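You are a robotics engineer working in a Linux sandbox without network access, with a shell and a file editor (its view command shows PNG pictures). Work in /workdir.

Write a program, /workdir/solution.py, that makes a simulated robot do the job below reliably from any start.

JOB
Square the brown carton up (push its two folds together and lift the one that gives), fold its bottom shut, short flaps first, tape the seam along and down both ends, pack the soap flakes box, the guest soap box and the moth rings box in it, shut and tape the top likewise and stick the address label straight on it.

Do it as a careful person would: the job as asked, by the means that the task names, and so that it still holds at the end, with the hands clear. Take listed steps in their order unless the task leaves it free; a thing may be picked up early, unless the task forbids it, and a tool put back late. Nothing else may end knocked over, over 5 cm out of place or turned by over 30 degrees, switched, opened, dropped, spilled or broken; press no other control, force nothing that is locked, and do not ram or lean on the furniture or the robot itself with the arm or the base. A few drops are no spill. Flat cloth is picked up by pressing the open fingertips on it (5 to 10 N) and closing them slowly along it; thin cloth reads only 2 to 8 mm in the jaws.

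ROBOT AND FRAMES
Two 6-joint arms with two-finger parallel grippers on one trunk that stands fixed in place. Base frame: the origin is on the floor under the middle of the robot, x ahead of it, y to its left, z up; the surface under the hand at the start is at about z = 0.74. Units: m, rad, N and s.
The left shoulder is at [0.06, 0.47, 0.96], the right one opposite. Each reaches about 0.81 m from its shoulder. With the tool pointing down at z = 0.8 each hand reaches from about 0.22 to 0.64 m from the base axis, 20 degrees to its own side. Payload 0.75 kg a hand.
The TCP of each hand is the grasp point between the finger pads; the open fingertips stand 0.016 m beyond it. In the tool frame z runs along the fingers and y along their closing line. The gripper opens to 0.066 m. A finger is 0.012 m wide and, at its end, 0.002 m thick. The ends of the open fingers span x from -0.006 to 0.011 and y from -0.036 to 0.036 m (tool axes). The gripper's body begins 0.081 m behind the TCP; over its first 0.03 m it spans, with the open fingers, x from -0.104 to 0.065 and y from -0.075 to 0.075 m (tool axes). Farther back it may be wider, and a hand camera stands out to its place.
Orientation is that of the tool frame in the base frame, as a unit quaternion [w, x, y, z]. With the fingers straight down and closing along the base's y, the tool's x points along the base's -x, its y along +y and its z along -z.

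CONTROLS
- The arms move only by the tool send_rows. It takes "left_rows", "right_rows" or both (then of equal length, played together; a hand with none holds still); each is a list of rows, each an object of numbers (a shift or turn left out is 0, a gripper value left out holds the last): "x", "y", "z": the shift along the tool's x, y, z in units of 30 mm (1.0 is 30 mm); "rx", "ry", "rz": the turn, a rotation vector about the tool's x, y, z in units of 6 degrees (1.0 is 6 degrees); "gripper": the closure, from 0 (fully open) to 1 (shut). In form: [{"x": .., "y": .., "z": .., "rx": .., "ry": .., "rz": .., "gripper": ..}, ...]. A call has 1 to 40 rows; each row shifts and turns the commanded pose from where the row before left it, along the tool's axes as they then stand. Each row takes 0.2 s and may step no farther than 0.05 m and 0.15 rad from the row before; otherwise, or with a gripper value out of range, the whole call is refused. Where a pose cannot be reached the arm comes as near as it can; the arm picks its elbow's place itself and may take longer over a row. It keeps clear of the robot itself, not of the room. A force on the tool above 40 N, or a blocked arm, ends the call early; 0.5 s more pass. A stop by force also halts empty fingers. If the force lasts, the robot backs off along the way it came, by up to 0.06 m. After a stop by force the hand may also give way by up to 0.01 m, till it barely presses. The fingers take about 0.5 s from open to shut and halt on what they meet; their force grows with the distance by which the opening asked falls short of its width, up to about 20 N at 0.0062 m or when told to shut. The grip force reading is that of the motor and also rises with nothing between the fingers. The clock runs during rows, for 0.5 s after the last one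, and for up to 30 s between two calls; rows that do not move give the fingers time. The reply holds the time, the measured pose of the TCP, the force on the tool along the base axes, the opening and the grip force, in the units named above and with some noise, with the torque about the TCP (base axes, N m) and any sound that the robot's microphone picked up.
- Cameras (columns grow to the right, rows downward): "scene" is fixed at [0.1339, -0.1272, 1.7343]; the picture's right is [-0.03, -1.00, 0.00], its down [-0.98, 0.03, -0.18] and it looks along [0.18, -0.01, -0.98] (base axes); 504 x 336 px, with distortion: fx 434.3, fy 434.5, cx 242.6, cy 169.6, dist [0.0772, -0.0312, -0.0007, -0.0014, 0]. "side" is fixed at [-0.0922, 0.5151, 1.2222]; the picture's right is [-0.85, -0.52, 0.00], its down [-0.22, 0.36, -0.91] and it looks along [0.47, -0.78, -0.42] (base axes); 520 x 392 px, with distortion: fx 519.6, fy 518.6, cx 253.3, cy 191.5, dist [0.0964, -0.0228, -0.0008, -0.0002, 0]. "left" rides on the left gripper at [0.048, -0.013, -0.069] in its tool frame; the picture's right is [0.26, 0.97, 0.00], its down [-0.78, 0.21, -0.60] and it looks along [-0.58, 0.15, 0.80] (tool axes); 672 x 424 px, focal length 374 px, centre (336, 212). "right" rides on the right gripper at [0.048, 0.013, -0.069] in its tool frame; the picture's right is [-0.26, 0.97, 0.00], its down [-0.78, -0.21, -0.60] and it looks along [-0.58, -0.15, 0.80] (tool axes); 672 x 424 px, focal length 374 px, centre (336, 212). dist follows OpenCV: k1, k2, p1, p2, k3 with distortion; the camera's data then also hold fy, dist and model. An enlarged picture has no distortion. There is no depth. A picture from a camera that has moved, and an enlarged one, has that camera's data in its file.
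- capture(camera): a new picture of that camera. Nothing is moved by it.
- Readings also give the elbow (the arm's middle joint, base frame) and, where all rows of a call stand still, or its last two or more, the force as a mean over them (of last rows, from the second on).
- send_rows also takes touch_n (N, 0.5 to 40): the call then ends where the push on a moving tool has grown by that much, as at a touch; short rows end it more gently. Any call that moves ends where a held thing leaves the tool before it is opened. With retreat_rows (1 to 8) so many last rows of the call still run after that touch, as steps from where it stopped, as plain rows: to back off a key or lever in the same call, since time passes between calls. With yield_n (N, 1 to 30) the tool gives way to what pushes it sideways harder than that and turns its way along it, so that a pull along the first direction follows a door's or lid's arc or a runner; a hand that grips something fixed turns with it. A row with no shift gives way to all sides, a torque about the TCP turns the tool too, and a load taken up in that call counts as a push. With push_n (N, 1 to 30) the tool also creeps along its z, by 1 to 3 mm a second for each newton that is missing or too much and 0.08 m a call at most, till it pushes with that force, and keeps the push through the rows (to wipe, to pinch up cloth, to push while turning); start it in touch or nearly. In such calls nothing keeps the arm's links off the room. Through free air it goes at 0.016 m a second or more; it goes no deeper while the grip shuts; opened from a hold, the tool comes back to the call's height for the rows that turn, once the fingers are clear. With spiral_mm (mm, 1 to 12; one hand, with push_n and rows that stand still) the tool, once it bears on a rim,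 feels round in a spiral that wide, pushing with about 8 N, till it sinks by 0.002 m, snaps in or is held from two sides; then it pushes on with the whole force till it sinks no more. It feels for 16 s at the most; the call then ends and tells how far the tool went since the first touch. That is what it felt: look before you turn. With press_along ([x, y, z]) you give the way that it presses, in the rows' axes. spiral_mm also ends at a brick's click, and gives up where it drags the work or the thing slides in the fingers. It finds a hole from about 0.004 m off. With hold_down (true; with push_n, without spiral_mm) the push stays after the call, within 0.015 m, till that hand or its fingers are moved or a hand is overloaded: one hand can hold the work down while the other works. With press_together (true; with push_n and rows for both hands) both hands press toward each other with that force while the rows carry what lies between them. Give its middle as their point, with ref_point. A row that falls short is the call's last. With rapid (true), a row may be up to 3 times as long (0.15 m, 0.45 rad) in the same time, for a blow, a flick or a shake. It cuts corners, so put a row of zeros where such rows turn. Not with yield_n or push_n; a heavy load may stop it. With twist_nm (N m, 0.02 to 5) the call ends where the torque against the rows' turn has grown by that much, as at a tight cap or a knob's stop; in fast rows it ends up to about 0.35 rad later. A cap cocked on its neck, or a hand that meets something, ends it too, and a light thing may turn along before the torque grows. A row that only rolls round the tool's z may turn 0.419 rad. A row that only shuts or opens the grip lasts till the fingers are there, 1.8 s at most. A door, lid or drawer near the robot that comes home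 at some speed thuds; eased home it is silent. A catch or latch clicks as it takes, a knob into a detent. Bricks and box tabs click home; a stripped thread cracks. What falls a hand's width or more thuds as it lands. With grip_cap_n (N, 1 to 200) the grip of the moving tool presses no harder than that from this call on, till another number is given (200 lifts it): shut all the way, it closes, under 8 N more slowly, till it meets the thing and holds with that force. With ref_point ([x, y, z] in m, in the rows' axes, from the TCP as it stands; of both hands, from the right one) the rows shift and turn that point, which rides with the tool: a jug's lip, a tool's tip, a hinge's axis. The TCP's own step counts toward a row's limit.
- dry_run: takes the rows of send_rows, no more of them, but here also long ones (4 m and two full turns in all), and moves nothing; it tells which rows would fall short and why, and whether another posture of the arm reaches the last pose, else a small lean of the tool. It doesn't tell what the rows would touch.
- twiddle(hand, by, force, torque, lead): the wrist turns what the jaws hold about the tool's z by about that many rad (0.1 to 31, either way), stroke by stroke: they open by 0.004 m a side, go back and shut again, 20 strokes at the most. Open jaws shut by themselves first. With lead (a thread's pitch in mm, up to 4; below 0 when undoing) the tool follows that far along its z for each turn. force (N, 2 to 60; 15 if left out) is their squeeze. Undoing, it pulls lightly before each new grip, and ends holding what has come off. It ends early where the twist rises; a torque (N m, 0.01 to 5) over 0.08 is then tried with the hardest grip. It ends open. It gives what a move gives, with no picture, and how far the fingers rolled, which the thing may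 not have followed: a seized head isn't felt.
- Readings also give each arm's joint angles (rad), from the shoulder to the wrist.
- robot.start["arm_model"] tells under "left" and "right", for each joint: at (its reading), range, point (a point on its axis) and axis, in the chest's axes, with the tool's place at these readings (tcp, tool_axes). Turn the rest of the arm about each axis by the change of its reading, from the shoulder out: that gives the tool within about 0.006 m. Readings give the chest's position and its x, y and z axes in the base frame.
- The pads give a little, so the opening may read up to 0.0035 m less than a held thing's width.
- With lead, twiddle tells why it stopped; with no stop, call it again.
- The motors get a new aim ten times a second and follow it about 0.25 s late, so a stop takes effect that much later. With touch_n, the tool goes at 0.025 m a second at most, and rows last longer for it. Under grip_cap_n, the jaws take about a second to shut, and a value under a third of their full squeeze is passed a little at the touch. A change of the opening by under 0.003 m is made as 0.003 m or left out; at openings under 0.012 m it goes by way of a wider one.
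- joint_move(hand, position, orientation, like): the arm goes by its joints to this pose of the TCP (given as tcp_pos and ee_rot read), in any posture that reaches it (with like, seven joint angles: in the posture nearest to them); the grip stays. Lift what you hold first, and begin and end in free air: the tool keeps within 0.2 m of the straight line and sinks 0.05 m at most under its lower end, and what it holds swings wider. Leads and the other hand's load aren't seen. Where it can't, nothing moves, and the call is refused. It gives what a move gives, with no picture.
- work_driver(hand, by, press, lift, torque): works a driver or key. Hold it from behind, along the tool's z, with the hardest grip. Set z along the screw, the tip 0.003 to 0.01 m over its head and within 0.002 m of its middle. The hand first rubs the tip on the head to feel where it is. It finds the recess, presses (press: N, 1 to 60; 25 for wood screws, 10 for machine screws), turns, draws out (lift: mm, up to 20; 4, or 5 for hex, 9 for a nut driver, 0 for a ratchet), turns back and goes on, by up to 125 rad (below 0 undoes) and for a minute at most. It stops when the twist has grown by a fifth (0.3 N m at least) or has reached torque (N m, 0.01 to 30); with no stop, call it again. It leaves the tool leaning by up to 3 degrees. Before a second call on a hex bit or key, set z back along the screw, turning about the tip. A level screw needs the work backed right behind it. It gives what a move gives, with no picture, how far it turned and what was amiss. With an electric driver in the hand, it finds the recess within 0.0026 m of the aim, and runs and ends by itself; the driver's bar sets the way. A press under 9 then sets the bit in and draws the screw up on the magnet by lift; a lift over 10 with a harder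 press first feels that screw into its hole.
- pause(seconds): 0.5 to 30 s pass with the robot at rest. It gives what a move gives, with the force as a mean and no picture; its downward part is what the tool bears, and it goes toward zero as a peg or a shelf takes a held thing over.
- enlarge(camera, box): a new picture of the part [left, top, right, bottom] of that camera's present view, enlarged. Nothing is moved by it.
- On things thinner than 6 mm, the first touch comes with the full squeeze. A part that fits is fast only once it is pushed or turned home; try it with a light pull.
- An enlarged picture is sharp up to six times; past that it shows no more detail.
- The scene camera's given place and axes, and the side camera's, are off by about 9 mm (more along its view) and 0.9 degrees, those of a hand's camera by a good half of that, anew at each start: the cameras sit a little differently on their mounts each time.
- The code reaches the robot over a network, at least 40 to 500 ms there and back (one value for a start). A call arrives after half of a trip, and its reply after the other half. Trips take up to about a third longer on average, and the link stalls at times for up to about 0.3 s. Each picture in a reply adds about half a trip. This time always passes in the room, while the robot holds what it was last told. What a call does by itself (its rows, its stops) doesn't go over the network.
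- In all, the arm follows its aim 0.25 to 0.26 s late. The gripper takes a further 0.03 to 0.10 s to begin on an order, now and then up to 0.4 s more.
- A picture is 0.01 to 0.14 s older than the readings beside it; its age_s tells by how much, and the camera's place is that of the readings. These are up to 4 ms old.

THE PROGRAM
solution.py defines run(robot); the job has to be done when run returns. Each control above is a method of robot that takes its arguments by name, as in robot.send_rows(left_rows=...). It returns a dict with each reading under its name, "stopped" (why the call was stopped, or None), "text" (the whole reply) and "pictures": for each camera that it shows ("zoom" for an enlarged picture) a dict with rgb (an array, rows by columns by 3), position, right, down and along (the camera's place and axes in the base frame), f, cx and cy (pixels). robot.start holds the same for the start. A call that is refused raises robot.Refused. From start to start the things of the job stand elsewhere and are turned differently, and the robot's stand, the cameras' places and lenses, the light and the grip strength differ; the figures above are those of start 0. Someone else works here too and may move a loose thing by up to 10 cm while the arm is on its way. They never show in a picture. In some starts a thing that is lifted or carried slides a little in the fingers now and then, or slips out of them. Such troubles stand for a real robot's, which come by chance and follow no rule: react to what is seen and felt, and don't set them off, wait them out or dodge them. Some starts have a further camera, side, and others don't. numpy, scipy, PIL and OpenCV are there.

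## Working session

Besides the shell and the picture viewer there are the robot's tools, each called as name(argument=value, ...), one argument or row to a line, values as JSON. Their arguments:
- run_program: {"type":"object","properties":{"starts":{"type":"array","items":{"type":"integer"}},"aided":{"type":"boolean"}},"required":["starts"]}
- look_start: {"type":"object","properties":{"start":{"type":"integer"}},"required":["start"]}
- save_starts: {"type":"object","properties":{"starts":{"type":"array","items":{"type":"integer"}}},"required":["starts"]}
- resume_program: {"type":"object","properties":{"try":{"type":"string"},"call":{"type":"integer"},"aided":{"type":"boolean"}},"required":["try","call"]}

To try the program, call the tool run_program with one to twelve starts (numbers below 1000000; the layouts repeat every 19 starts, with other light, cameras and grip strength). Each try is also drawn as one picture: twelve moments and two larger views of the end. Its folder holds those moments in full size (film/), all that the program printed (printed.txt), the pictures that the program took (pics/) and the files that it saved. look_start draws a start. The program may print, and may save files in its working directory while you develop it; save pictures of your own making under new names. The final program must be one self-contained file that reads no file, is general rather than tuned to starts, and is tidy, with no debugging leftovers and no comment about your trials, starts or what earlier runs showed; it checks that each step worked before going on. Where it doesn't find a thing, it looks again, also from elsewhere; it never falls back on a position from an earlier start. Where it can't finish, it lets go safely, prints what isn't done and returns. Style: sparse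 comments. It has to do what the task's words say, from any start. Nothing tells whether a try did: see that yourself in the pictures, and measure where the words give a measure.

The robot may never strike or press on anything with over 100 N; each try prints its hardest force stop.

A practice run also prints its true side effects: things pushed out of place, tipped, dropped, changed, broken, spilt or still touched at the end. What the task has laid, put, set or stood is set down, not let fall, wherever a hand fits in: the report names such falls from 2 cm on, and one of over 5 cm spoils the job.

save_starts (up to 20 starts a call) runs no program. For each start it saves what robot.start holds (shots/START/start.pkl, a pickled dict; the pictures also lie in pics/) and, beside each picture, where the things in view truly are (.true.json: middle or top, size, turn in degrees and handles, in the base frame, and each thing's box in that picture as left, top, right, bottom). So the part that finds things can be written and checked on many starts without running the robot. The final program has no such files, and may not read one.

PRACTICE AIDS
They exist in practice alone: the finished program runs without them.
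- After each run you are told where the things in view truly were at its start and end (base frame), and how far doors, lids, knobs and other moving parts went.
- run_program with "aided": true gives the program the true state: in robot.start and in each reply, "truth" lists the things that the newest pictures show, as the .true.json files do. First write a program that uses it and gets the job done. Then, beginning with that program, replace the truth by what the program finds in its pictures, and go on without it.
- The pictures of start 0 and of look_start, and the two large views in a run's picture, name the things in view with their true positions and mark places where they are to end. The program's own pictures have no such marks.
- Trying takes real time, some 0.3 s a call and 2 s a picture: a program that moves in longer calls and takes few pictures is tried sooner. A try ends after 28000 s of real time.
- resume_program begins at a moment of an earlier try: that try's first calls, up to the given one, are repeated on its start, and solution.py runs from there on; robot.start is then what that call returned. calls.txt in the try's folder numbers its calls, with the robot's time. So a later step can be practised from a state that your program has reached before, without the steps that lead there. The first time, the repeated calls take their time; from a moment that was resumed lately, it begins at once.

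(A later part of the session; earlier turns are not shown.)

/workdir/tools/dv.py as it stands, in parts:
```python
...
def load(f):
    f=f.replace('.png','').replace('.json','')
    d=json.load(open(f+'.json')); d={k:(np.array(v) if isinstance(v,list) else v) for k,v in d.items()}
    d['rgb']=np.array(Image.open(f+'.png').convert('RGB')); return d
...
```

View /workdir/view/a.png

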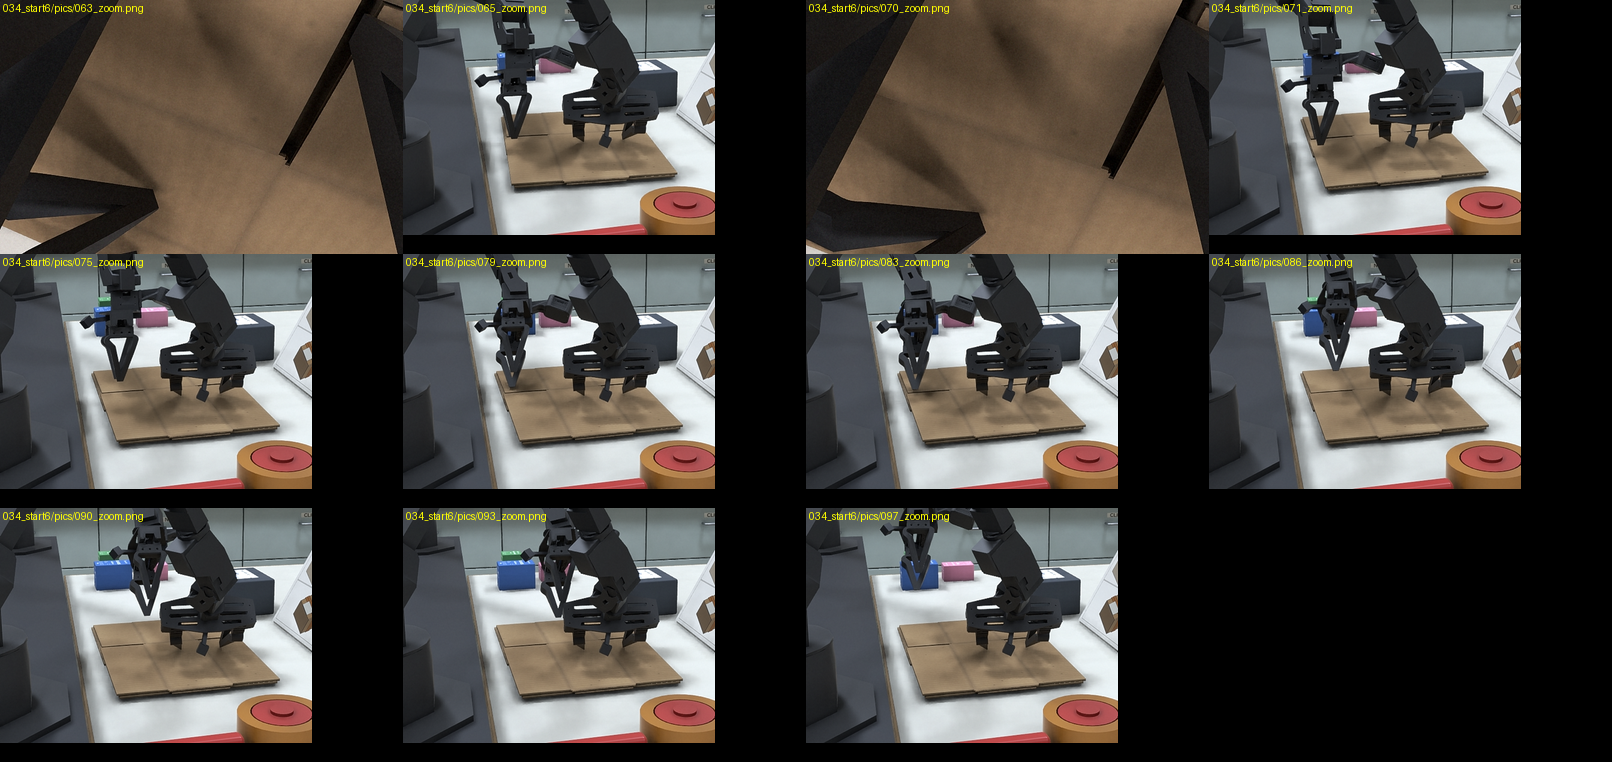

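```bash
cd /workdir && ls && wc -l src/* tools/*
```

```text
cal_dev.json
pics
runs
shots
solution.py
src
start0
tools
view
  112 src/base0.py
    8 src/box.py
   12 src/e1.py
   17 src/e2.py
   32 src/e3.py
   20 src/e4.py
   14 src/geo.py
   25 src/gun.py
  212 src/lib.py
  170 src/lib_old.py
    2 tools/b.sh
   81 tools/ba.py
   20 tools/dv.py
   59 tools/fake.py
   16 tools/fric.py
   37 tools/kfit.py
    2 tools/last.sh
   22 tools/lay.py
    6 tools/mk.py
    3 tools/mk.sh
   16 tools/mont.py
    2 tools/pr.sh
    3 tools/show.sh
   18 tools/t1.py
  909 total
```

```bash
cd /workdir && cat src/lib.py
```

```text
import numpy as np, json, pickle, cv2, math
from scipy.spatial.transform import Rotation as Ro
np.set_printoptions(precision=4,suppress=True,linewidth=160)
A=np.array
def R_of(q): return Ro.from_quat([q[1],q[2],q[3],q[0]]).as_matrix()
def rot(axis,deg):
    a=A(axis,float); return Ro.from_rotvec(a/np.linalg.norm(a)*np.radians(deg)).as_matrix()
def unit(v): v=A(v,float); return v/np.linalg.norm(v)
def frame(z,y):
    z=unit(z); y=A(y,float); y=unit(y-z*(y@z)); return np.column_stack([np.cross(y,z),y,z])
def frame_x(z,x):
    z=unit(z); x=A(x,float); x=unit(x-z*(x@z)); return np.column_stack([x,np.cross(z,x),z])
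def sin(d): return math.sin(math.radians(d))
def cos(d): return math.cos(math.radians(d))
DOWN=np.diag([-1.,1,-1]); X,Y,Z=np.eye(3)
SH={'left':A([0.06,0.47,0.96]),'right':A([0.06,-0.47,0.96])}
SG={'left':-1,'right':1}
LO=A([-3.054,-1.815,0.035,-3.054,-1.8326,-3.054]); HI=A([3.054,1.2217,3.1067,3.054,2.199,3.054])
def Rz(a): c,s=math.cos(a),math.sin(a); return A([[c,-s,0],[s,c,0],[0,0,1.]])
def Ry(a): c,s=math.cos(a),math.sin(a); return A([[c,0,s],[0,1.,0],[-s,0,c]])
def q6(q): return A([q[0],q[1],q[3],q[4],q[5],q[6]])
def fk(h,q):
    g=SG[h]; U=Rz(g*q[0])@Ry(q[1]); e=SH[h]+U@[0.06,0,0.3]; B=U@Ry(q[2]); w=e+0.3*B[:,2]
    R=B@Rz(g*q[3])@Ry(q[4])@Rz(g*q[5]); return w+0.2*R[:,2],R
def ik(h,p,R,flip=False):
    g=SG[h]; w=p-0.2*R[:,2]-SH[h]; a=math.atan2(w[1],w[0]); r=math.hypot(w[0],w[1]); d=math.hypot(r,w[2]); L=math.hypot(.06,.3)
    if d>L+0.3-1e-4 or d<0.03: return None
    q2=math.atan2(r,w[2])-math.acos((L*L+d*d-.09)/(2*L*d))-math.atan2(.06,.3)
    q3=math.pi-math.acos((L*L+.09-d*d)/(2*L*.3))+math.atan2(.06,.3)
    M=(Rz(a)@Ry(q2+q3)).T@R; f=-1 if flip else 1
    q5=f*math.acos(np.clip(M[2,2],-1,1)); q4=math.atan2(f*M[1,2],f*M[0,2]); q7=math.atan2(f*M[2,1],-f*M[2,0])
    return A([g*a,q2,q3,g*q4,q5,g*q7])
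def ik_near(h,p,R,q0):
    c=[ik(h,p,R,f) for f in (0,1)]
    if c[0] is None: return None
    c=[q0+(q-q0+np.pi)%(2*np.pi)-np.pi for q in c]
    return min(c,key=lambda q:np.abs(q-q0).sum())
def okq(q,m=0.05): return q is not None and np.all(q>LO+m) and np.all(q<HI-m)
CAM={'left':(A([0.048,-0.013,-0.069]),A([[0.26,0.97,0],[-0.78,0.21,-0.6],[-0.58,0.15,0.8]]).T),
     'right':(A([0.048,0.013,-0.069]),A([[-0.26,0.97,0],[-0.78,-0.21,-0.6],[-0.58,-0.15,0.8]]).T)}
def look(h,eye,at,xhint):
    t,C=CAM[h]; R=frame_x(unit(A(at)-eye),xhint)
    ax=np.cross(unit(C[:,2]),Z); R=R@Ro.from_rotvec(unit(ax)*math.acos(unit(C[:,2])[2])).as_matrix()
    return A(eye)-R@t,R
def quat(R): x,y,z,w=Ro.from_matrix(R).as_quat(); return [float(w),float(x),float(y),float(z)]
def proj(pic,P):
    P=np.atleast_2d(P)-pic['position']; x=P@pic['right']/(P@pic['along']); y=P@pic['down']/(P@pic['along'])
    if 'dist' in pic:
        k1,k2,p1,p2,k3=pic['dist']; r2=x*x+y*y; g=1+k1*r2+k2*r2*r2
        x,y=x*g+2*p1*x*y+p2*(r2+2*x*x),y*g+p1*(r2+2*y*y)+2*p2*x*y
    return np.column_stack([pic['cx']+pic['f']*x,pic['cy']+pic.get('fy',pic['f'])*y])
def lerp(a,b,n):
    w=Ro.from_matrix(a[1].T@b[1]).as_rotvec()
    return [(a[0]+(b[0]-a[0])*k/n,a[1]@Ro.from_rotvec(w*k/n).as_matrix()) for k in range(1,n+1)]
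def ease(start,path):
    t=lerp(([start]+path)[-2],path[-1],8); return path[:-1]+[t[4],t[6],t[7]]
def tip(P,R,y=0): return A(P,float)-R@[0.003,y,0.016],R
class Counted:
    def __init__(s,r,b): s.r=r; s.b=b; s.Refused=r.Refused
    def __getattr__(s,k):
        def f(**kw):
            r=getattr(s.r,k)(**kw); s.b.n+=1; open('texts.txt','a').write(f'--- {s.b.n} {k}\n'+r['text']+'\n'); return r
        return f
def posture(h,poses,q0):
    best=(-9,-9,None)
    for flip in (0,1):
        q=first=ik(h,*poses[0],flip); m=9
        for g in [poses[0]]+[g for a,b in zip(poses,poses[1:]) for g in lerp(a,b,max(1,math.ceil(gap(a,b))))]:
            q=None if q is None else ik_near(h,*g,q)
            if q is None: m=-8; break
            m=min(m,(q-LO).min(),(HI-q).min(),abs(q[4])-0.1)
        score=min(m,0.25)-0.01*np.abs(first-q0).sum() if first is not None else -8
        if score>best[0]: best=(score,m,first)
    return best[1:]
DEAD=A([3.4,15.,7.5,4.,5.,4.])*1e-3
def sag(q): return A([0,-0.012-0.057*(0.06*math.cos(q[1])+0.3*math.sin(q[1])),-0.006,0,0,0])
def jac(h,q):
    p,R=fk(h,q); J=np.zeros((6,6))
    for i in range(6):
        d=q.copy(); d[i]+=1e-5; p2,R2=fk(h,d); J[:3,i]=(p2-p)/1e-5; J[3:,i]=Ro.from_matrix(R2@R.T).as_rotvec()/1e-5
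    return J
def gap(a,b): return max(np.linalg.norm(a[0]-b[0])/0.048,Ro.from_matrix(a[1].T@b[1]).magnitude()/0.145)
class Bot:
    KEEP=('cmd','goal','qg','bias','fr','mem','lost')
    def __init__(s,robot,cal):
        s.r=Counted(robot,s); s.n=0; s.states={}; s.mem={}; s.last=robot.start; s.truth={}; s.cal={h:A(v) for h,v in cal.items()}
        s.note(s.last)
        if 'left_tcp_pos' not in s.last: s.note(s.r.pause(seconds=0.5))
        s.cmd={}; s.goal={}; s.qg={}; s.bias={}; s.fr={}; s.lost={}; s.log=[]
        for h in SH: s.sync(h)
        if RESUME:
            n,d,T=pickle.loads(RESUME); s.n+=n; s.__dict__.update(d); s.truth={**T,**s.truth}
        else:
            for h in SH: s.anchor(h)
        global BOT; BOT=s
    def mark(s,tag):
        s.note(s.r.pause(seconds=0.5)); s.states[tag]=pickle.loads(pickle.dumps((s.n,{k:getattr(s,k) for k in s.KEEP},s.truth))); print('MARK',tag,s.n)
        pickle.dump(s.states,open('states.pkl','wb'))
    def sync(s,h):
        s.cmd[h]=s.read(h); s.goal[h]=s.pose(h); s.qg[h]=s.q(h); s.bias[h]=np.zeros(6); s.fr[h]=np.zeros(6); s.lost[h]=True
    def anchor(s,h):
        q=s.q(h); p,R=fk(h,q-s.cal[h][:6]+sag(q))
        s.note(s.r.joint_move(hand=h,position=list(map(float,p)),orientation=quat(R),like=list(s.last[h+'_joint angles'])))
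        s.sync(h); s.cmd[h]=(p,R); s.lost[h]=False
    def note(s,r):
        if 'left_tcp_pos' in r: s.last=r
        if r.get('stopped') and not getattr(s,'inplay',0):
            print('STOP idle',r['stopped'])
            for h in SH: s.sync(h)
        for t in r.get('truth',[]) or []: s.truth[t['name']]=t
        return r
    def read(s,h): return A(s.last[h+'_tcp_pos']),R_of(s.last[h+'_ee_rot'])
    def q(s,h):
        q0=q6(s.last[h+'_joint angles']); q=ik_near(h,*s.read(h),q0)
        return (q if q is not None and np.abs(q-q0).max()<0.03 else q0)+s.cal[h][:6]
    def pose(s,h): return fk(h,s.q(h))
    def force(s,h): return A(s.last[h+'_wrist_force'])
    def aim(s,h,P,Q):
        q=ik_near(h,P,Q,s.qg[h])
        if not okq(q,0): raise RuntimeError(f'unreachable {h} {P} {q}')
        s.fr[h]=np.clip(s.fr[h]+(q-s.qg[h])/0.003,-1,1); s.qg[h]=q; s.goal[h]=(P,Q)
        return fk(h,q-s.cal[h][:6]+sag(q)+DEAD*s.fr[h]+s.bias[h])
    def play(s,paths,grips={},**kw):
        n=max(len(p) for p in paths.values()); rows={h:[] for h in paths}
        for i in range(n):
            aims={h:s.aim(h,*p[min(i,len(p)-1)]) for h,p in paths.items()}
            k=max(1,math.ceil(max(gap(s.cmd[h],aims[h]) for h in paths)))
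            for h in paths:
                for p,R in lerp(s.cmd[h],aims[h],k):
                    p0,R0=s.cmd[h]
                    row=dict(zip(('x','y','z','rx','ry','rz'),map(float,[*R0.T@(p-p0)/0.03,*np.degrees(Ro.from_matrix(R0.T@R).as_rotvec())/6])))
                    if h in grips: row['gripper']=float(grips[h])
                    rows[h].append(row); s.cmd[h]=(p,R)
        for i in range(0,len(rows[h]),40):
            s.inplay=1; r=s.note(s.r.send_rows(**{h+'_rows':v[i:i+40] for h,v in rows.items()},**kw)); s.inplay=0
            extra=[l for l in r['text'].split('\n') if not l.startswith(('left_','right_','chest','clock','left joints','right joints','stops so far','stopped in'))]
            if extra: print('TEXT',[l[:200] for l in extra])
            if 'hand out of reach' in r['text']: r['stopped']=r['stopped'] or 'short'
            if r['stopped']:
                print('STOP',r['stopped'][:90])
                for h in paths: s.sync(h)
                break
        return r
    def move(s,step=0.04,turn=0.12,grips={},kw={},**goals):
        n=1
        for h,(p,R) in goals.items():
            p0,R0=s.goal[h]
            n=max(n,math.ceil(np.linalg.norm(p-p0)/step),math.ceil(Ro.from_matrix(R0.T@R).magnitude()/turn))
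        return s.play({h:ease(s.goal[h],lerp(s.goal[h],(A(p,float),R),n)) for h,(p,R) in goals.items()},grips,**kw)
    def by(s,h,d,**kw): return s.move(**{h:(s.goal[h][0]+d,s.goal[h][1])},**kw)
    def grip(s,h,g,**kw): return s.play({h:[s.goal[h]]},{h:g},**kw)
    def jmove(s,**goals):
        qs={}
        for h,g in goals.items():
            if len(g)==6: q=A(g)
            else:
                q=ik(h,*g)
                if not okq(q,0): raise RuntimeError(f'unreachable {h} {g[0]} {q}')
            if s.lost[h]: s.anchor(h)
            qs[h]=q; s.bias[h]=np.zeros(6)
        n=1
        while True:
            paths={h:[fk(h,s.qg[h]+(q-s.qg[h])*k/n) for k in range(n+1)] for h,q in qs.items()}
            if all(gap(a,b)<0.85 for p in paths.values() for a,b in zip(p,p[1:])): break
            n+=1
        return s.play({h:ease(p[0],p[1:]) for h,p in paths.items()})
    def goto(s,h,*poses):
        if len(poses[0])==6: q=A(poses[0])
        else:
            m,q=posture(h,poses,s.qg[h])
            if m<0.02: raise RuntimeError(f'no posture {h} {m} {poses[0][0]} {q}')
        s.fr[h]=np.clip((q-s.q(h))/0.01,-1,1); qc=q-s.cal[h][:6]+sag(q)+DEAD*s.fr[h]; p,R=fk(h,qc)
        r=s.note(s.r.joint_move(hand=h,position=list(map(float,p)),orientation=quat(R),like=list(map(float,np.insert(qc,2,0)))))
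        if r['stopped']: return r
        s.cmd[h]=(p,R); s.goal[h]=fk(h,q); s.qg[h]=q; s.bias[h]=np.zeros(6); s.lost[h]=False
        if np.abs(s.q(h)-q).max()>0.05: print('POSTURE',h,q,s.q(h))
        return r
    def settle(s,*hs,n=3,tol=0.0012):
        for k in range(n):
            off=[h for h in hs if np.linalg.norm(s.goal[h][0]-s.pose(h)[0])>tol]
            if not off: break
            for h in off:
                e=s.qg[h]-s.q(h); e[np.abs(e)<0.001]=0; back=e*s.fr[h]<0
                s.bias[h]=s.bias[h]+e*np.where(back,0.5,0.9); s.fr[h]=np.where(back,np.sign(e)*0.8,s.fr[h])
            s.play({h:[s.goal[h]] for h in off})
    def rep(s,h,tag=''):
        p,R=s.pose(h); c,C=s.goal[h]
        print(f"{tag} {h[0]} t={s.last['clock']} p={p.round(3)} e={((p-c)*1000).round(0)} r={np.degrees(Ro.from_matrix(R@C.T).as_rotvec()).round(1)} F={s.force(h)} w={s.last[h+'_width']} g={s.last[h+'_grasp_force']}")
    def cap(s,c): return s.note(s.r.capture(camera=c))['pictures'][c]
    def zoom(s,c,box):
        W,H={'scene':(504,336),'side':(520,392)}.get(c,(672,424))
        box=A(box,float); box[[0,2]]+=max(0,-box[0])-max(0,box[2]-W); box[[1,3]]+=max(0,-box[1])-max(0,box[3]-H)
        return s.note(s.r.enlarge(camera=c,box=[int(b) for b in box]))['pictures']['zoom']
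    def zat(s,c,P,r):
        if not hasattr(s,'cams'): s.cams={}
        if c not in s.cams: s.cams[c]=s.cap(c)
        pic=s.cams[c]; u,v=proj(pic,P)[0]; k=min(160,r*pic['f']/np.linalg.norm(P-pic['position']))
        return s.zoom(c,[u-1.4*k,v-k,u+1.4*k,v+k])
def st(b,tag='',cams=('scene',),at=None,r=0.2):
    T={}
    for c in cams:
        if at is not None and c in('scene','side'): b.zat(c,A(at),r)
        else: b.cap(c)
    for t in b.note(b.r.pause(seconds=0.5))['truth']: T[t['name']]=t
    c=T.get('brown carton') or {}
    T={n:t for n,t in T.items() if n not in('brown carton left wall','brown carton back wall') or 'brown carton right wall' not in T}
    i=T.get('brown carton inside') or {}
    print(tag,'| C',c.get('centre'),c.get('yaw'),c.get('tilt'),'| in',i.get('top'),i.get('yaw'),'|',' '.join(f"{''.join(w[0] for w in n.split()[2:4]).upper()}={t['now']:.1f}" for n,t in sorted(T.items()) if 'now' in t))
    return T
def cframe(b):
    t=b.truth['brown carton inside']; Q=rot(Z,t['yaw']); O=A(t['top'])+Q@[0,0.042,0]; O[2]=0.74
    return O,Q
```

```bash
cd /workdir && cat src/e3.py src/box.py src/gun.py tools/b.sh tools/show.sh tools/pr.sh
```

```text
def lean(Q,deg,roll='rail'):
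    ex=Q[:,0]; z=-Z*cos(deg)+ex*sin(deg)
    return frame(z,-ex*cos(deg)-Z*sin(deg)) if roll=='rail' else frame_x(z,-Z)
def run(robot):
    b=Bot(robot,CAL)
    b.cap('scene'); O,Q=cframe(b)
    P=lambda x,y,z: O+Q@[x,y,z]
    look_=lambda t,c=('side',): st(b,t,c,P(0.08,-0.03,0.05),0.19)
    if STAGE is None:
        for n,p in (('moth rings box',(0.3,0.52)),('guest soap box',(0.4,0.47)),('soap flakes box',(0.3,0.41))): park(b,n,p)
        b.mark('parked')
    if STAGE in(None,'parked'):
        R=lean(Q,0); b.jmove(right=tip(P(0.02,0,0.06),R)); b.move(right=tip(P(0.02,0,0.005),R),step=0.015); b.rep('right')
        O=A([0.35,0.0,0.74]); Q=rot(Z,-90)
        b.move(right=tip(P(0.02,0,0.005),lean(Q,0)),step=0.01); b.rep('right'); b.by('right',0.08*Z); look_('slid'); O,Q=cframe(b)
        b.mark('slid')
    if STAGE in(None,'parked','slid'):
        RL=lean(Q,15); RR=lean(Q,-45,'cam'); R2=lean(Q,40)
        F=lambda x,y,z,R=RL: tip(P(x,y,z),R,0.034)
        b.goto('right',tip(P(0.095,0.03,0.07),RR),tip(P(0.095,0.03,0),RR)); b.grip('right',0); b.goto('left',F(0.036,-0.108,0.07),F(0.036,-0.108,0))
        b.move(right=tip(P(0.095,0.03,-0.002),RR),left=F(0.036,-0.108,0.02),step=0.015); b.rep('right')
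        b.move(left=F(0.039,-0.108,0.009),step=0.005); b.rep('left'); b.zoom('left',[150,150,450,424]); look_('on')
        b.move(left=F(0.045,-0.108,0.007),step=0.003); b.rep('left')
        G=lambda a,x,R=RL: F(x,-0.05-0.058*cos(a),0.006+0.058*sin(a),R)
        b.move(left=G(0,0.056),step=0.003); b.rep('left'); b.zoom('left',[150,150,450,424]); look_('push')
        b.play({'left':[G(a,0.056) for a in np.linspace(0,38,9)[1:]]}); b.rep('left'); look_('a45')
        b.move(left=G(38,0.03),step=0.015); b.move(left=F(0.035,-0.11,0.019,R2),step=0.02); look_('back')
        b.move(left=F(0.062,-0.11,0.019,R2),step=0.01); look_('under')
        for a0,a1 in((10,60),(60,95),(95,110)):
            b.play({'left':[G(a,0.062,R2) for a in np.linspace(a0,a1,6)]}); b.rep('left'); look_(f'a{a1}')
        b.move(left=F(0.0,-0.1,0.1,R2)); look_('free')
        b.mark('flap')
def park(b,name,P):
    t=b.truth[name]; c=A(t['centre']); a=(t['yaw']+90)%180-90
    if abs(t['size'][0]-t['size'][1])<0.002: a=(a+45)%90-45+90
    y=rot(Z,a)[:,0]; y=y if y[1]>0 else -y
    R=frame(-Z,y); p=c.copy(); p[2]=0.74+t['size'][2]-0.012
    b.jmove(left=(p+0.1*Z,R)); b.grip('left',0); b.move(left=(p+0.04*Z,R)); b.move(left=(p,R),step=0.02)
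    b.grip('left',1,kw={}) if 0 else b.grip('left',1,grip_cap_n=8); b.rep('left','held')
    b.by('left',0.09*Z); q=A([*P,p[2]]); b.move(left=(q+0.09*Z,DOWN)); b.move(left=(q,DOWN),step=0.02); b.grip('left',0); b.by('left',0.1*Z)
def gun(b,tag,pic=True):
    p,R=b.pose('right')
    if pic: b.zat('side',p+R[:,2]*0.17,0.14)
    g=b.truth.get('red tape gun')
    if g is None: b.cap('right'); g=b.truth['red tape gun']
    c=R.T@(A(g['centre'])-p)*1000; h=R.T@(A(g['handles'][0])-p)*1000; d=c-h
    sw=math.degrees(math.atan2(-d[0],d[2])); ip=math.degrees(math.atan2(d[1],math.hypot(d[0],d[2])))-10.6
    print(tag,'in tool: h',h.round(0),'swing',round(sw,1),'inplane',round(ip,1))
    b.mem['gun']=(sw,h/1000)
    return sw
def gun_at(b,P,phi,pull=-Y):
    sw,h=b.mem['gun']; S=rot(Y,-sw)
    R=frame(-Z*cos(phi)-pull*sin(phi),-pull*cos(phi)+Z*sin(phi))@S.T
    return A(P)-R@(h+S@[0,-0.035,0.2345]),R
def take_gun(b,G,yaw):
    Q=rot(Z,yaw)
    R=frame_x(-Z,Q[:,0]*-1); p=G+Q@[-0.088,-0.0175,0.008]
    b.jmove(right=(p+0.15*Z,R)); b.move(right=(p+0.06*Z,R))
    b.move(right=(p,R),step=0.02)
    b.grip('right',1)
    def arc(a): return p+Q[:,0]*0.235*(1-cos(a))+Z*(0.235*sin(a)-0.029*(1-cos(a))),R
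    b.play({'right':[arc(a) for a in np.linspace(0,80,14)[1:]]})
    p=A([0.47,-0.48,1.02]); a=gun(b,'align')+4
    b.move(right=(p,rot(Y,-a)@DOWN),turn=0.06)
    b.move(right=(A([0.38,-0.45,1.08]),DOWN),turn=0.1); gun(b,'vertical')
#!/bin/bash
cd /workdir; python3 tools/mk.py "$@" && python3 tools/fake.py
#!/bin/bash
# show.sh cols scale [pattern] [rundir]
cd /workdir; rm -f view/a.png; R=${4:-$(tools/last.sh)}; python3 tools/mont.py view/a.png $1 $2 $(ls $R/pics/*.png | grep -v /000_ | grep -E "${3:-.}")
#!/bin/bash
cd /workdir; grep -v TEXT ${2:-$(tools/last.sh)}/printed.txt | sed -E 's/\| in [^|]*\|/|/; s/r=\[[^]]*\]//; s/ w=0.0 g=.*//' | cut -c1-${1:-190}
```

View /workdir/start0/pics/000_scene.png

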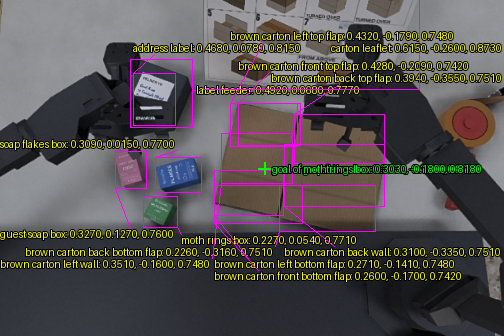

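```bash
cd /workdir && cat shots/0/pics/000_scene.true.json | python3 -c "
import json,sys
d=json.load(sys.stdin)
for t in (d if isinstance(d,list) else d.get('things',d)): print(t)
" ; cat tools/mk.py tools/fake.py src/geo.py; ls runs | tail -8
```

```text
{'name': 'brown carton', 'centre': [0.344, -0.189, 0.742], 'size': [0.21, 0.096, 0.004], 'yaw': -103.0, 'tilt': 0, 'foot_top_z': [0.74, 0.743]}
{'name': 'soap flakes box', 'centre': [0.309, 0.015, 0.77], 'size': [0.05, 0.085, 0.06], 'yaw': 15.0, 'tilt': 0, 'foot_top_z': [0.74, 0.8], 'box': [155, 157, 201, 192]}
{'name': 'brown carton inside', 'top': [0.303, -0.18, 0.818], 'size': [0.198, 0.138], 'yaw': -103.0}
{'name': 'guest soap box', 'centre': [0.327, 0.127, 0.76], 'size': [0.045, 0.075, 0.04], 'yaw': -74.0, 'tilt': 0, 'foot_top_z': [0.74, 0.78], 'box': [115, 151, 146, 188]}
{'name': 'moth rings box', 'centre': [0.227, 0.054, 0.771], 'size': [0.048, 0.048, 0.062], 'yaw': -115.0, 'tilt': 0, 'foot_top_z': [0.74, 0.802], 'box': [143, 196, 177, 227]}
{'name': 'address label', 'centre': [0.468, 0.078, 0.815], 'size': [0.076, 0.114, 0.0], 'yaw': -112.0, 'tilt': 0, 'foot_top_z': [0.814, 0.816], 'box': [133, 73, 175, 125]}
{'name': 'label feeder', 'centre': [0.492, 0.068, 0.777], 'size': [0.12, 0.118, 0.075], 'yaw': -112.0, 'tilt': 0, 'foot_top_z': [0.74, 0.815], 'box': [130, 59, 192, 127]}
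{'name': 'brown carton back wall', 'centre': [0.31, -0.335, 0.751], 'moves': 'turns', 'axis': [-0.97, 0.23, 0.0], 'pivot': [0.286, -0.437, 0.749], 'now': 178.0, 'shut_open': [90.0, 0.0], 'box': [284, 144, 384, 206]}
{'name': 'brown carton back top flap', 'centre': [0.394, -0.355, 0.751], 'handles': [[0.423, -0.362, 0.751]], 'moves': 'turns', 'axis': [0.23, 0.97, 0.0], 'pivot': [0.357, -0.346, 0.751], 'now': 0.0, 'shut_open': [90.0, 0.0], 'box': [294, 114, 384, 163]}
{'name': 'brown carton back bottom flap', 'centre': [0.226, -0.316, 0.751], 'handles': [[0.19, -0.342, 0.751]], 'moves': 'turns', 'axis': [-0.23, -0.97, 0.0], 'pivot': [0.263, -0.324, 0.751], 'now': 0.0, 'shut_open': [90.0, 0.0], 'box': [279, 185, 375, 231]}
{'name': 'brown carton left bottom flap', 'centre': [0.271, -0.141, 0.748], 'handles': [[0.237, -0.158, 0.749]], 'moves': 'turns', 'axis': [-0.23, -0.97, 0.03], 'pivot': [0.308, -0.15, 0.748], 'now': 0.0, 'shut_open': [90.0, 0.0], 'box': [214, 170, 283, 215]}
{'name': 'brown carton front top flap', 'centre': [0.428, -0.209, 0.742], 'handles': [[0.457, -0.216, 0.742]], 'moves': 'turns', 'axis': [-0.23, -0.97, 0.0], 'pivot': [0.391, -0.2, 0.742], 'now': 0.0, 'shut_open': [90.0, 0.0], 'box': [238, 103, 300, 145]}
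{'name': 'brown carton left wall', 'centre': [0.351, -0.16, 0.748], 'moves': 'turns', 'axis': [-0.97, 0.23, 0.0], 'pivot': [0.334, -0.233, 0.749], 'now': 2.0, 'shut_open': [90.0, 0.0], 'box': [221, 133, 292, 183]}
{'name': 'brown carton left top flap', 'centre': [0.432, -0.179, 0.748], 'handles': [[0.461, -0.185, 0.748]], 'moves': 'turns', 'axis': [0.23, 0.97, -0.03], 'pivot': [0.394, -0.17, 0.748], 'now': 0.0, 'shut_open': [90.0, 0.0], 'box': [230, 103, 297, 146]}
{'name': 'brown carton front bottom flap', 'centre': [0.26, -0.17, 0.742], 'handles': [[0.239, -0.13, 0.742]], 'moves': 'turns', 'axis': [0.23, 0.97, 0.0], 'pivot': [0.298, -0.178, 0.742], 'now': 0.0, 'shut_open': [90.0, 0.0], 'box': [214, 185, 302, 223]}
{'name': 'carton leaflet', 'centre': [0.615, -0.26, 0.873], 'size': [0.42, 0.193, 0.265], 'yaw': -97.0, 'tilt': 0, 'foot_top_z': [0.74, 1.005], 'box': [203, -3, 419, 89]}
import sys,json,pickle,glob,os
# mk.py start[:run:tag] files...
a=sys.argv[1].split(':'); os.chdir('/workdir'); R=None
if len(a)>1:
    d=glob.glob(f'runs/{int(a[1]):03d}_*')[0]; s=pickle.load(open(d+'/states.pkl','rb'))[a[2]]; R=pickle.dumps(s); print('resume',os.path.basename(d),s[0])
open('solution.py','w').write(open('src/lib.py').read()+f"CAL={json.load(open('cal_dev.json'))[a[0]]}\nRESUME={R!r}\nSTAGE={(a[2] if R else None)!r}\n"+''.join(open(f).read() for f in sys.argv[2:]))
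# offline kinematic dry run of solution.py: fake.py [run:tag]   (truth frozen at what the resume state / start 6 holds)
import sys,os,pickle,numpy as np,traceback
from scipy.spatial import cKDTree
os.chdir('/workdir'); G={'__name__':'x'}; src=open('solution.py').read(); geo=open('src/geo.py').read(); os.makedirs('/tmp/fake',exist_ok=True); os.chdir('/tmp/fake')
exec(compile(src,'solution.py','exec'),G)
if 'arm_points' not in G: exec(geo,G)
globals().update({k:v for k,v in G.items() if k[0]!='_'})
class Fake:
    class Refused(Exception): pass
    def __init__(s):
        s.w={'left':.066,'right':.066}; s.seen=set(); s.tr=[]
        if RESUME: n,d,T=pickle.loads(RESUME); s.q={h:d['qg'][h]-A(CAL[h][:6]) for h in SH}; s.c=dict(d['cmd']); s.w.update(d['mem'].get('w',{}))
        else:
            S=pickle.load(open('/workdir/shots/6/start.pkl','rb')); s.q={h:q6(S[h+'_joint angles']) for h in SH}; s.c={h:fk(h,s.q[h]) for h in SH}
            import json,glob
            for f in glob.glob('/workdir/shots/6/**/*.true.json',recursive=True):
                d=json.load(open(f)); s.tr+=d if isinstance(d,list) else d['things']
        s.start=s.reply()
    def reply(s):
        r={'text':'','stopped':None,'clock':0,'truth':s.tr}
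        pic=dict(position=A([0,0,2.]),right=X,down=Y,along=-Z,f=400,cx=200,cy=200,rgb=np.zeros((336,504,3),np.uint8)); r['pictures']={c:pic for c in('scene','side','left','right','zoom')}
        for h in SH:
            p,R=fk(h,s.q[h]); r.update({h+'_tcp_pos':p,h+'_ee_rot':quat(R),h+'_joint angles':list(np.insert(s.q[h],2,0)),h+'_wrist_force':[0,0,0],h+'_moment':[0,0,0],h+'_width':s.w[h],h+'_grasp_force':0})
        return r
    def check(s):
        line=[f.lineno for f in traceback.extract_stack() if f.filename=='solution.py' and f.name not in('f','play','move','by','grip','goto','jmove','<lambda>')][-1]
        qt={h:G['BOT'].qg[h] if 0 else s.q[h]+A(CAL[h][:6]) for h in SH}; P={h:arm_points(h,qt[h],s.w[h]) for h in SH}
        def say(k,v): 
            if (line,k) not in s.seen or v<s.low[line,k]-0.003: s.seen.add((line,k)); s.__dict__.setdefault('low',{})[line,k]=v; W[line,k]=v
        T=cKDTree(P['left'][0]); d=min(T.query(P['right'][0])[0].min(),T.query(P['right'][1])[0].min()-.04,cKDTree(P['right'][0]).query(P['left'][1])[0].min()-.04)
        if d<0.025: say('hands',d)
        for h in SH:
            p=arm_points(h,s.q[h],s.w[h])[0]; k=np.maximum(p[:,0]-0.175,p[:,2]-0.832).min()
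            if k<0.012: say(h+' keepout',k)
            p=P[h][0]; far=np.linalg.norm(p-fk(h,qt[h])[0],axis=1)>0.055
            if p[far,2].min()<0.748: say(h+' table',p[far,2].min()-0.74)
            m=min((s.q[h]-LO).min(),(HI-s.q[h]).min())
            if m<0.06: say(h+' limit',m)
    def send_rows(s,left_rows=(),right_rows=(),**kw):
        for i in range(max(len(left_rows),len(right_rows))):
            for h,rows in(('left',left_rows),('right',right_rows)):
                if rows:
                    r=rows[i]; p,R=s.c[h]; s.c[h]=p+R@A([r['x'],r['y'],r['z']])*.03,R@Ro.from_rotvec(np.radians(6*A([r['rx'],r['ry'],r['rz']]))).as_matrix()
                    q=ik_near(h,*s.c[h],s.q[h]); assert q is not None,'reach'; s.q[h]=q-sag(q)
                    if 'gripper' in r: s.w[h]=.066*(1-r['gripper'])
            s.check()
        return s.reply()
    def joint_move(s,hand,position,orientation,like):
        s.c[hand]=A(position),R_of(orientation); q=ik_near(hand,*s.c[hand],q6(like)); q0=s.q[hand]
        for t in np.linspace(0,1,10): s.q[hand]=q0+(q-sag(q)-q0)*t; s.check() if 'BOT' in G else 0
        return s.reply()
    def __getattr__(s,k):
        if k in('pause','capture','enlarge'): return lambda **kw: s.reply()
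        raise AttributeError(k)
W={}; G['print']=lambda *a,**k:None
try: G['run'](Fake()); print('fake ok')
except Exception as e: print('FAKE FAIL',[ (f.lineno,f.line[:90]) for f in traceback.extract_tb(e.__traceback__) if f.filename=='solution.py'][:2],repr(e)[:200])
L=src.split('\n')
for (l,k),v in W.items(): print(f'{k} {v*1000:.0f} @{l}: {L[l-1].strip()[:100]}')
def block(lo,hi,step=0.014):
    g=[np.linspace(a,c,max(2,math.ceil((c-a)/step)+1)) for a,c in zip(lo,hi)]
    P=np.stack(np.meshgrid(*g),-1).reshape(-1,3)
    return P[((P==A(lo))|(P==A(hi))).any(1)]
def hand_points(h,width):
    P=[block((-0.033,-0.075,-0.1),(0.027,0.075,-0.075)),block((0.035,SG[h]*0.013-0.011,-0.088),(0.057,SG[h]*0.013+0.011,-0.068)),
       block((-0.104,-0.022,-0.125),(-0.055,0.022,-0.085)),block((-0.055,-0.02,-0.125),(-0.03,0.02,-0.1)),block((-0.033,-0.035,-0.225),(0.03,0.035,-0.1),0.02)]
    for d in np.linspace(0,0.084,8):
        k=min(d,0.064); x0,x1=-0.001-0.42*k,0.008+0.31*k
        P.append([(x,s*(width/2+y),0.016-d) for s in(-1,1) for x in np.linspace(x0,x1,3) for y in(0.087*k,0.002+0.42*k)])
    return np.vstack(P)
def arm_points(h,q,width):
    p,R=fk(h,q); w=p-0.2*R[:,2]; e=SH[h]+Rz(SG[h]*q[0])@Ry(q[1])@[0.06,0,0.3]
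    return p+hand_points(h,width)@R.T,np.linspace(w,e,12)
027_start6
028_start6
029_start6
030_start6
031_start6
032_start6
033_start6
034_start6
```

```bash
cd /workdir && for r in runs/0{08,09,10,11,12,13,14,15,16,17,18,19,20}*; do echo "== $r"; grep -v TEXT $r/printed.txt 2>/dev/null | sed -E 's/\| in [^|]*\|/|/; s/r=\[[^]]*\]//; s/ w=0.0 g=.*//' | cut -c1-150 | grep -E "LW=|RW=|BW=" | awk '{print}' | sed -E 's/(BT|LT|FT|RT)=[-0-9.]+ ?//g' | head -12; done
```

```text
== runs/008_start15
== runs/009_start6
== runs/010_start6
== runs/011_start6
== runs/012_start6
== runs/013_start6
== runs/014_start6
== runs/015_start6
== runs/016_start6
== runs/017_start6
slid | C None None None | BB=0.0 FB=0.0 LB=0.0 RB=-0.0 RW=2.0
a0 | C None None None | BB=0.0 FB=0.0 LB=0.0 RB=-0.1 RW=2.0
a15 | C None None None | BB=-0.0 FB=0.0 LB=0.0 RB=-0.1 RW=2.0
a30 | C None None None | BB=-0.0 FB=0.0 LB=0.0 RB=-0.1 RW=2.0
a60 | C None None None | BB=-0.0 FB=0.0 LB=0.0 RB=-0.1 RW=2.0
a90 | C None None None | BB=-0.0 FB=0.0 LB=0.0 RB=-0.1 RW=2.0
a110 | C None None None | BB=-0.0 FB=0.0 LB=0.0 RB=-0.1 RW=2.0
released | C None None None | BB=-0.0 FB=0.0 LB=0.0 RB=-0.1 RW=2.0
== runs/018_start6
a0 | C None None None | BB=-0.6 FB=0.0 LB=0.0 RB=0.5 RW=2.0
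a10 | C None None None | BB=-2.9 FB=0.0 LB=0.0 RB=3.2 RW=2.0
a20 | C None None None | BB=-6.2 FB=0.0 LB=0.0 RB=6.2 RW=2.0
a35 | C None None None | BB=-7.0 FB=0.0 LB=0.0 RB=7.0 RW=2.0
a60 | C None None None | BB=-7.1 FB=0.0 LB=0.0 RB=7.1 RW=2.0
a90 | C None None None | BB=-7.5 FB=0.0 LB=0.0 RB=7.5 RW=2.0
a110 | C None None None | BB=-7.6 FB=0.0 LB=0.0 RB=7.6 RW=2.0
released | C None None None | BB=-0.3 FB=0.1 LB=0.0 RB=0.0 RW=2.0
== runs/019_start6
th8 | C None None None | BB=-4.8 FB=-0.3 LB=0.8 RB=1.0 RW=2.0
th15 | C None None None | BB=-14.7 FB=-2.5 LB=2.9 RB=1.0 RW=2.0
th25 | C None None None | BB=-6.0 FB=-0.0 LB=0.4 RB=1.0 RW=2.0
th35 | C None None None | BB=-6.0 FB=-0.0 LB=0.4 RB=1.0 RW=2.0
released | C None None None | BB=-6.0 FB=-0.0 LB=0.4 RB=1.0 RW=2.0
released | C [0.387, 0.002, 0.742] -94.0 0 | BB=-6.0 LB=0.4 RB=1.0 RW=2.0
== runs/020_start6
a10 | C None None None | BB=0.0 FB=0.0 LB=0.0 RB=-0.0 RW=2.0
a20 | C None None None | BB=0.0 FB=0.0 LB=0.0 RB=-0.0 RW=2.0
a40 | C None None None | BB=0.0 FB=0.0 LB=0.0 RB=-0.0 RW=2.0
a70 | C None None None | BB=0.0 FB=0.0 LB=0.0 RB=-0.0 RW=2.0
a100 | C None None None | BB=0.0 FB=0.0 LB=0.0 RB=-0.0 RW=2.0
back | C None None None | BB=0.0 FB=0.0 LB=0.0 RB=-0.0 RW=2.0
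free | C [0.382, 0.003, 0.742] -95.0 0 | BB=0.0 FB=0.0 RB=-0.0 RW=2.0
```

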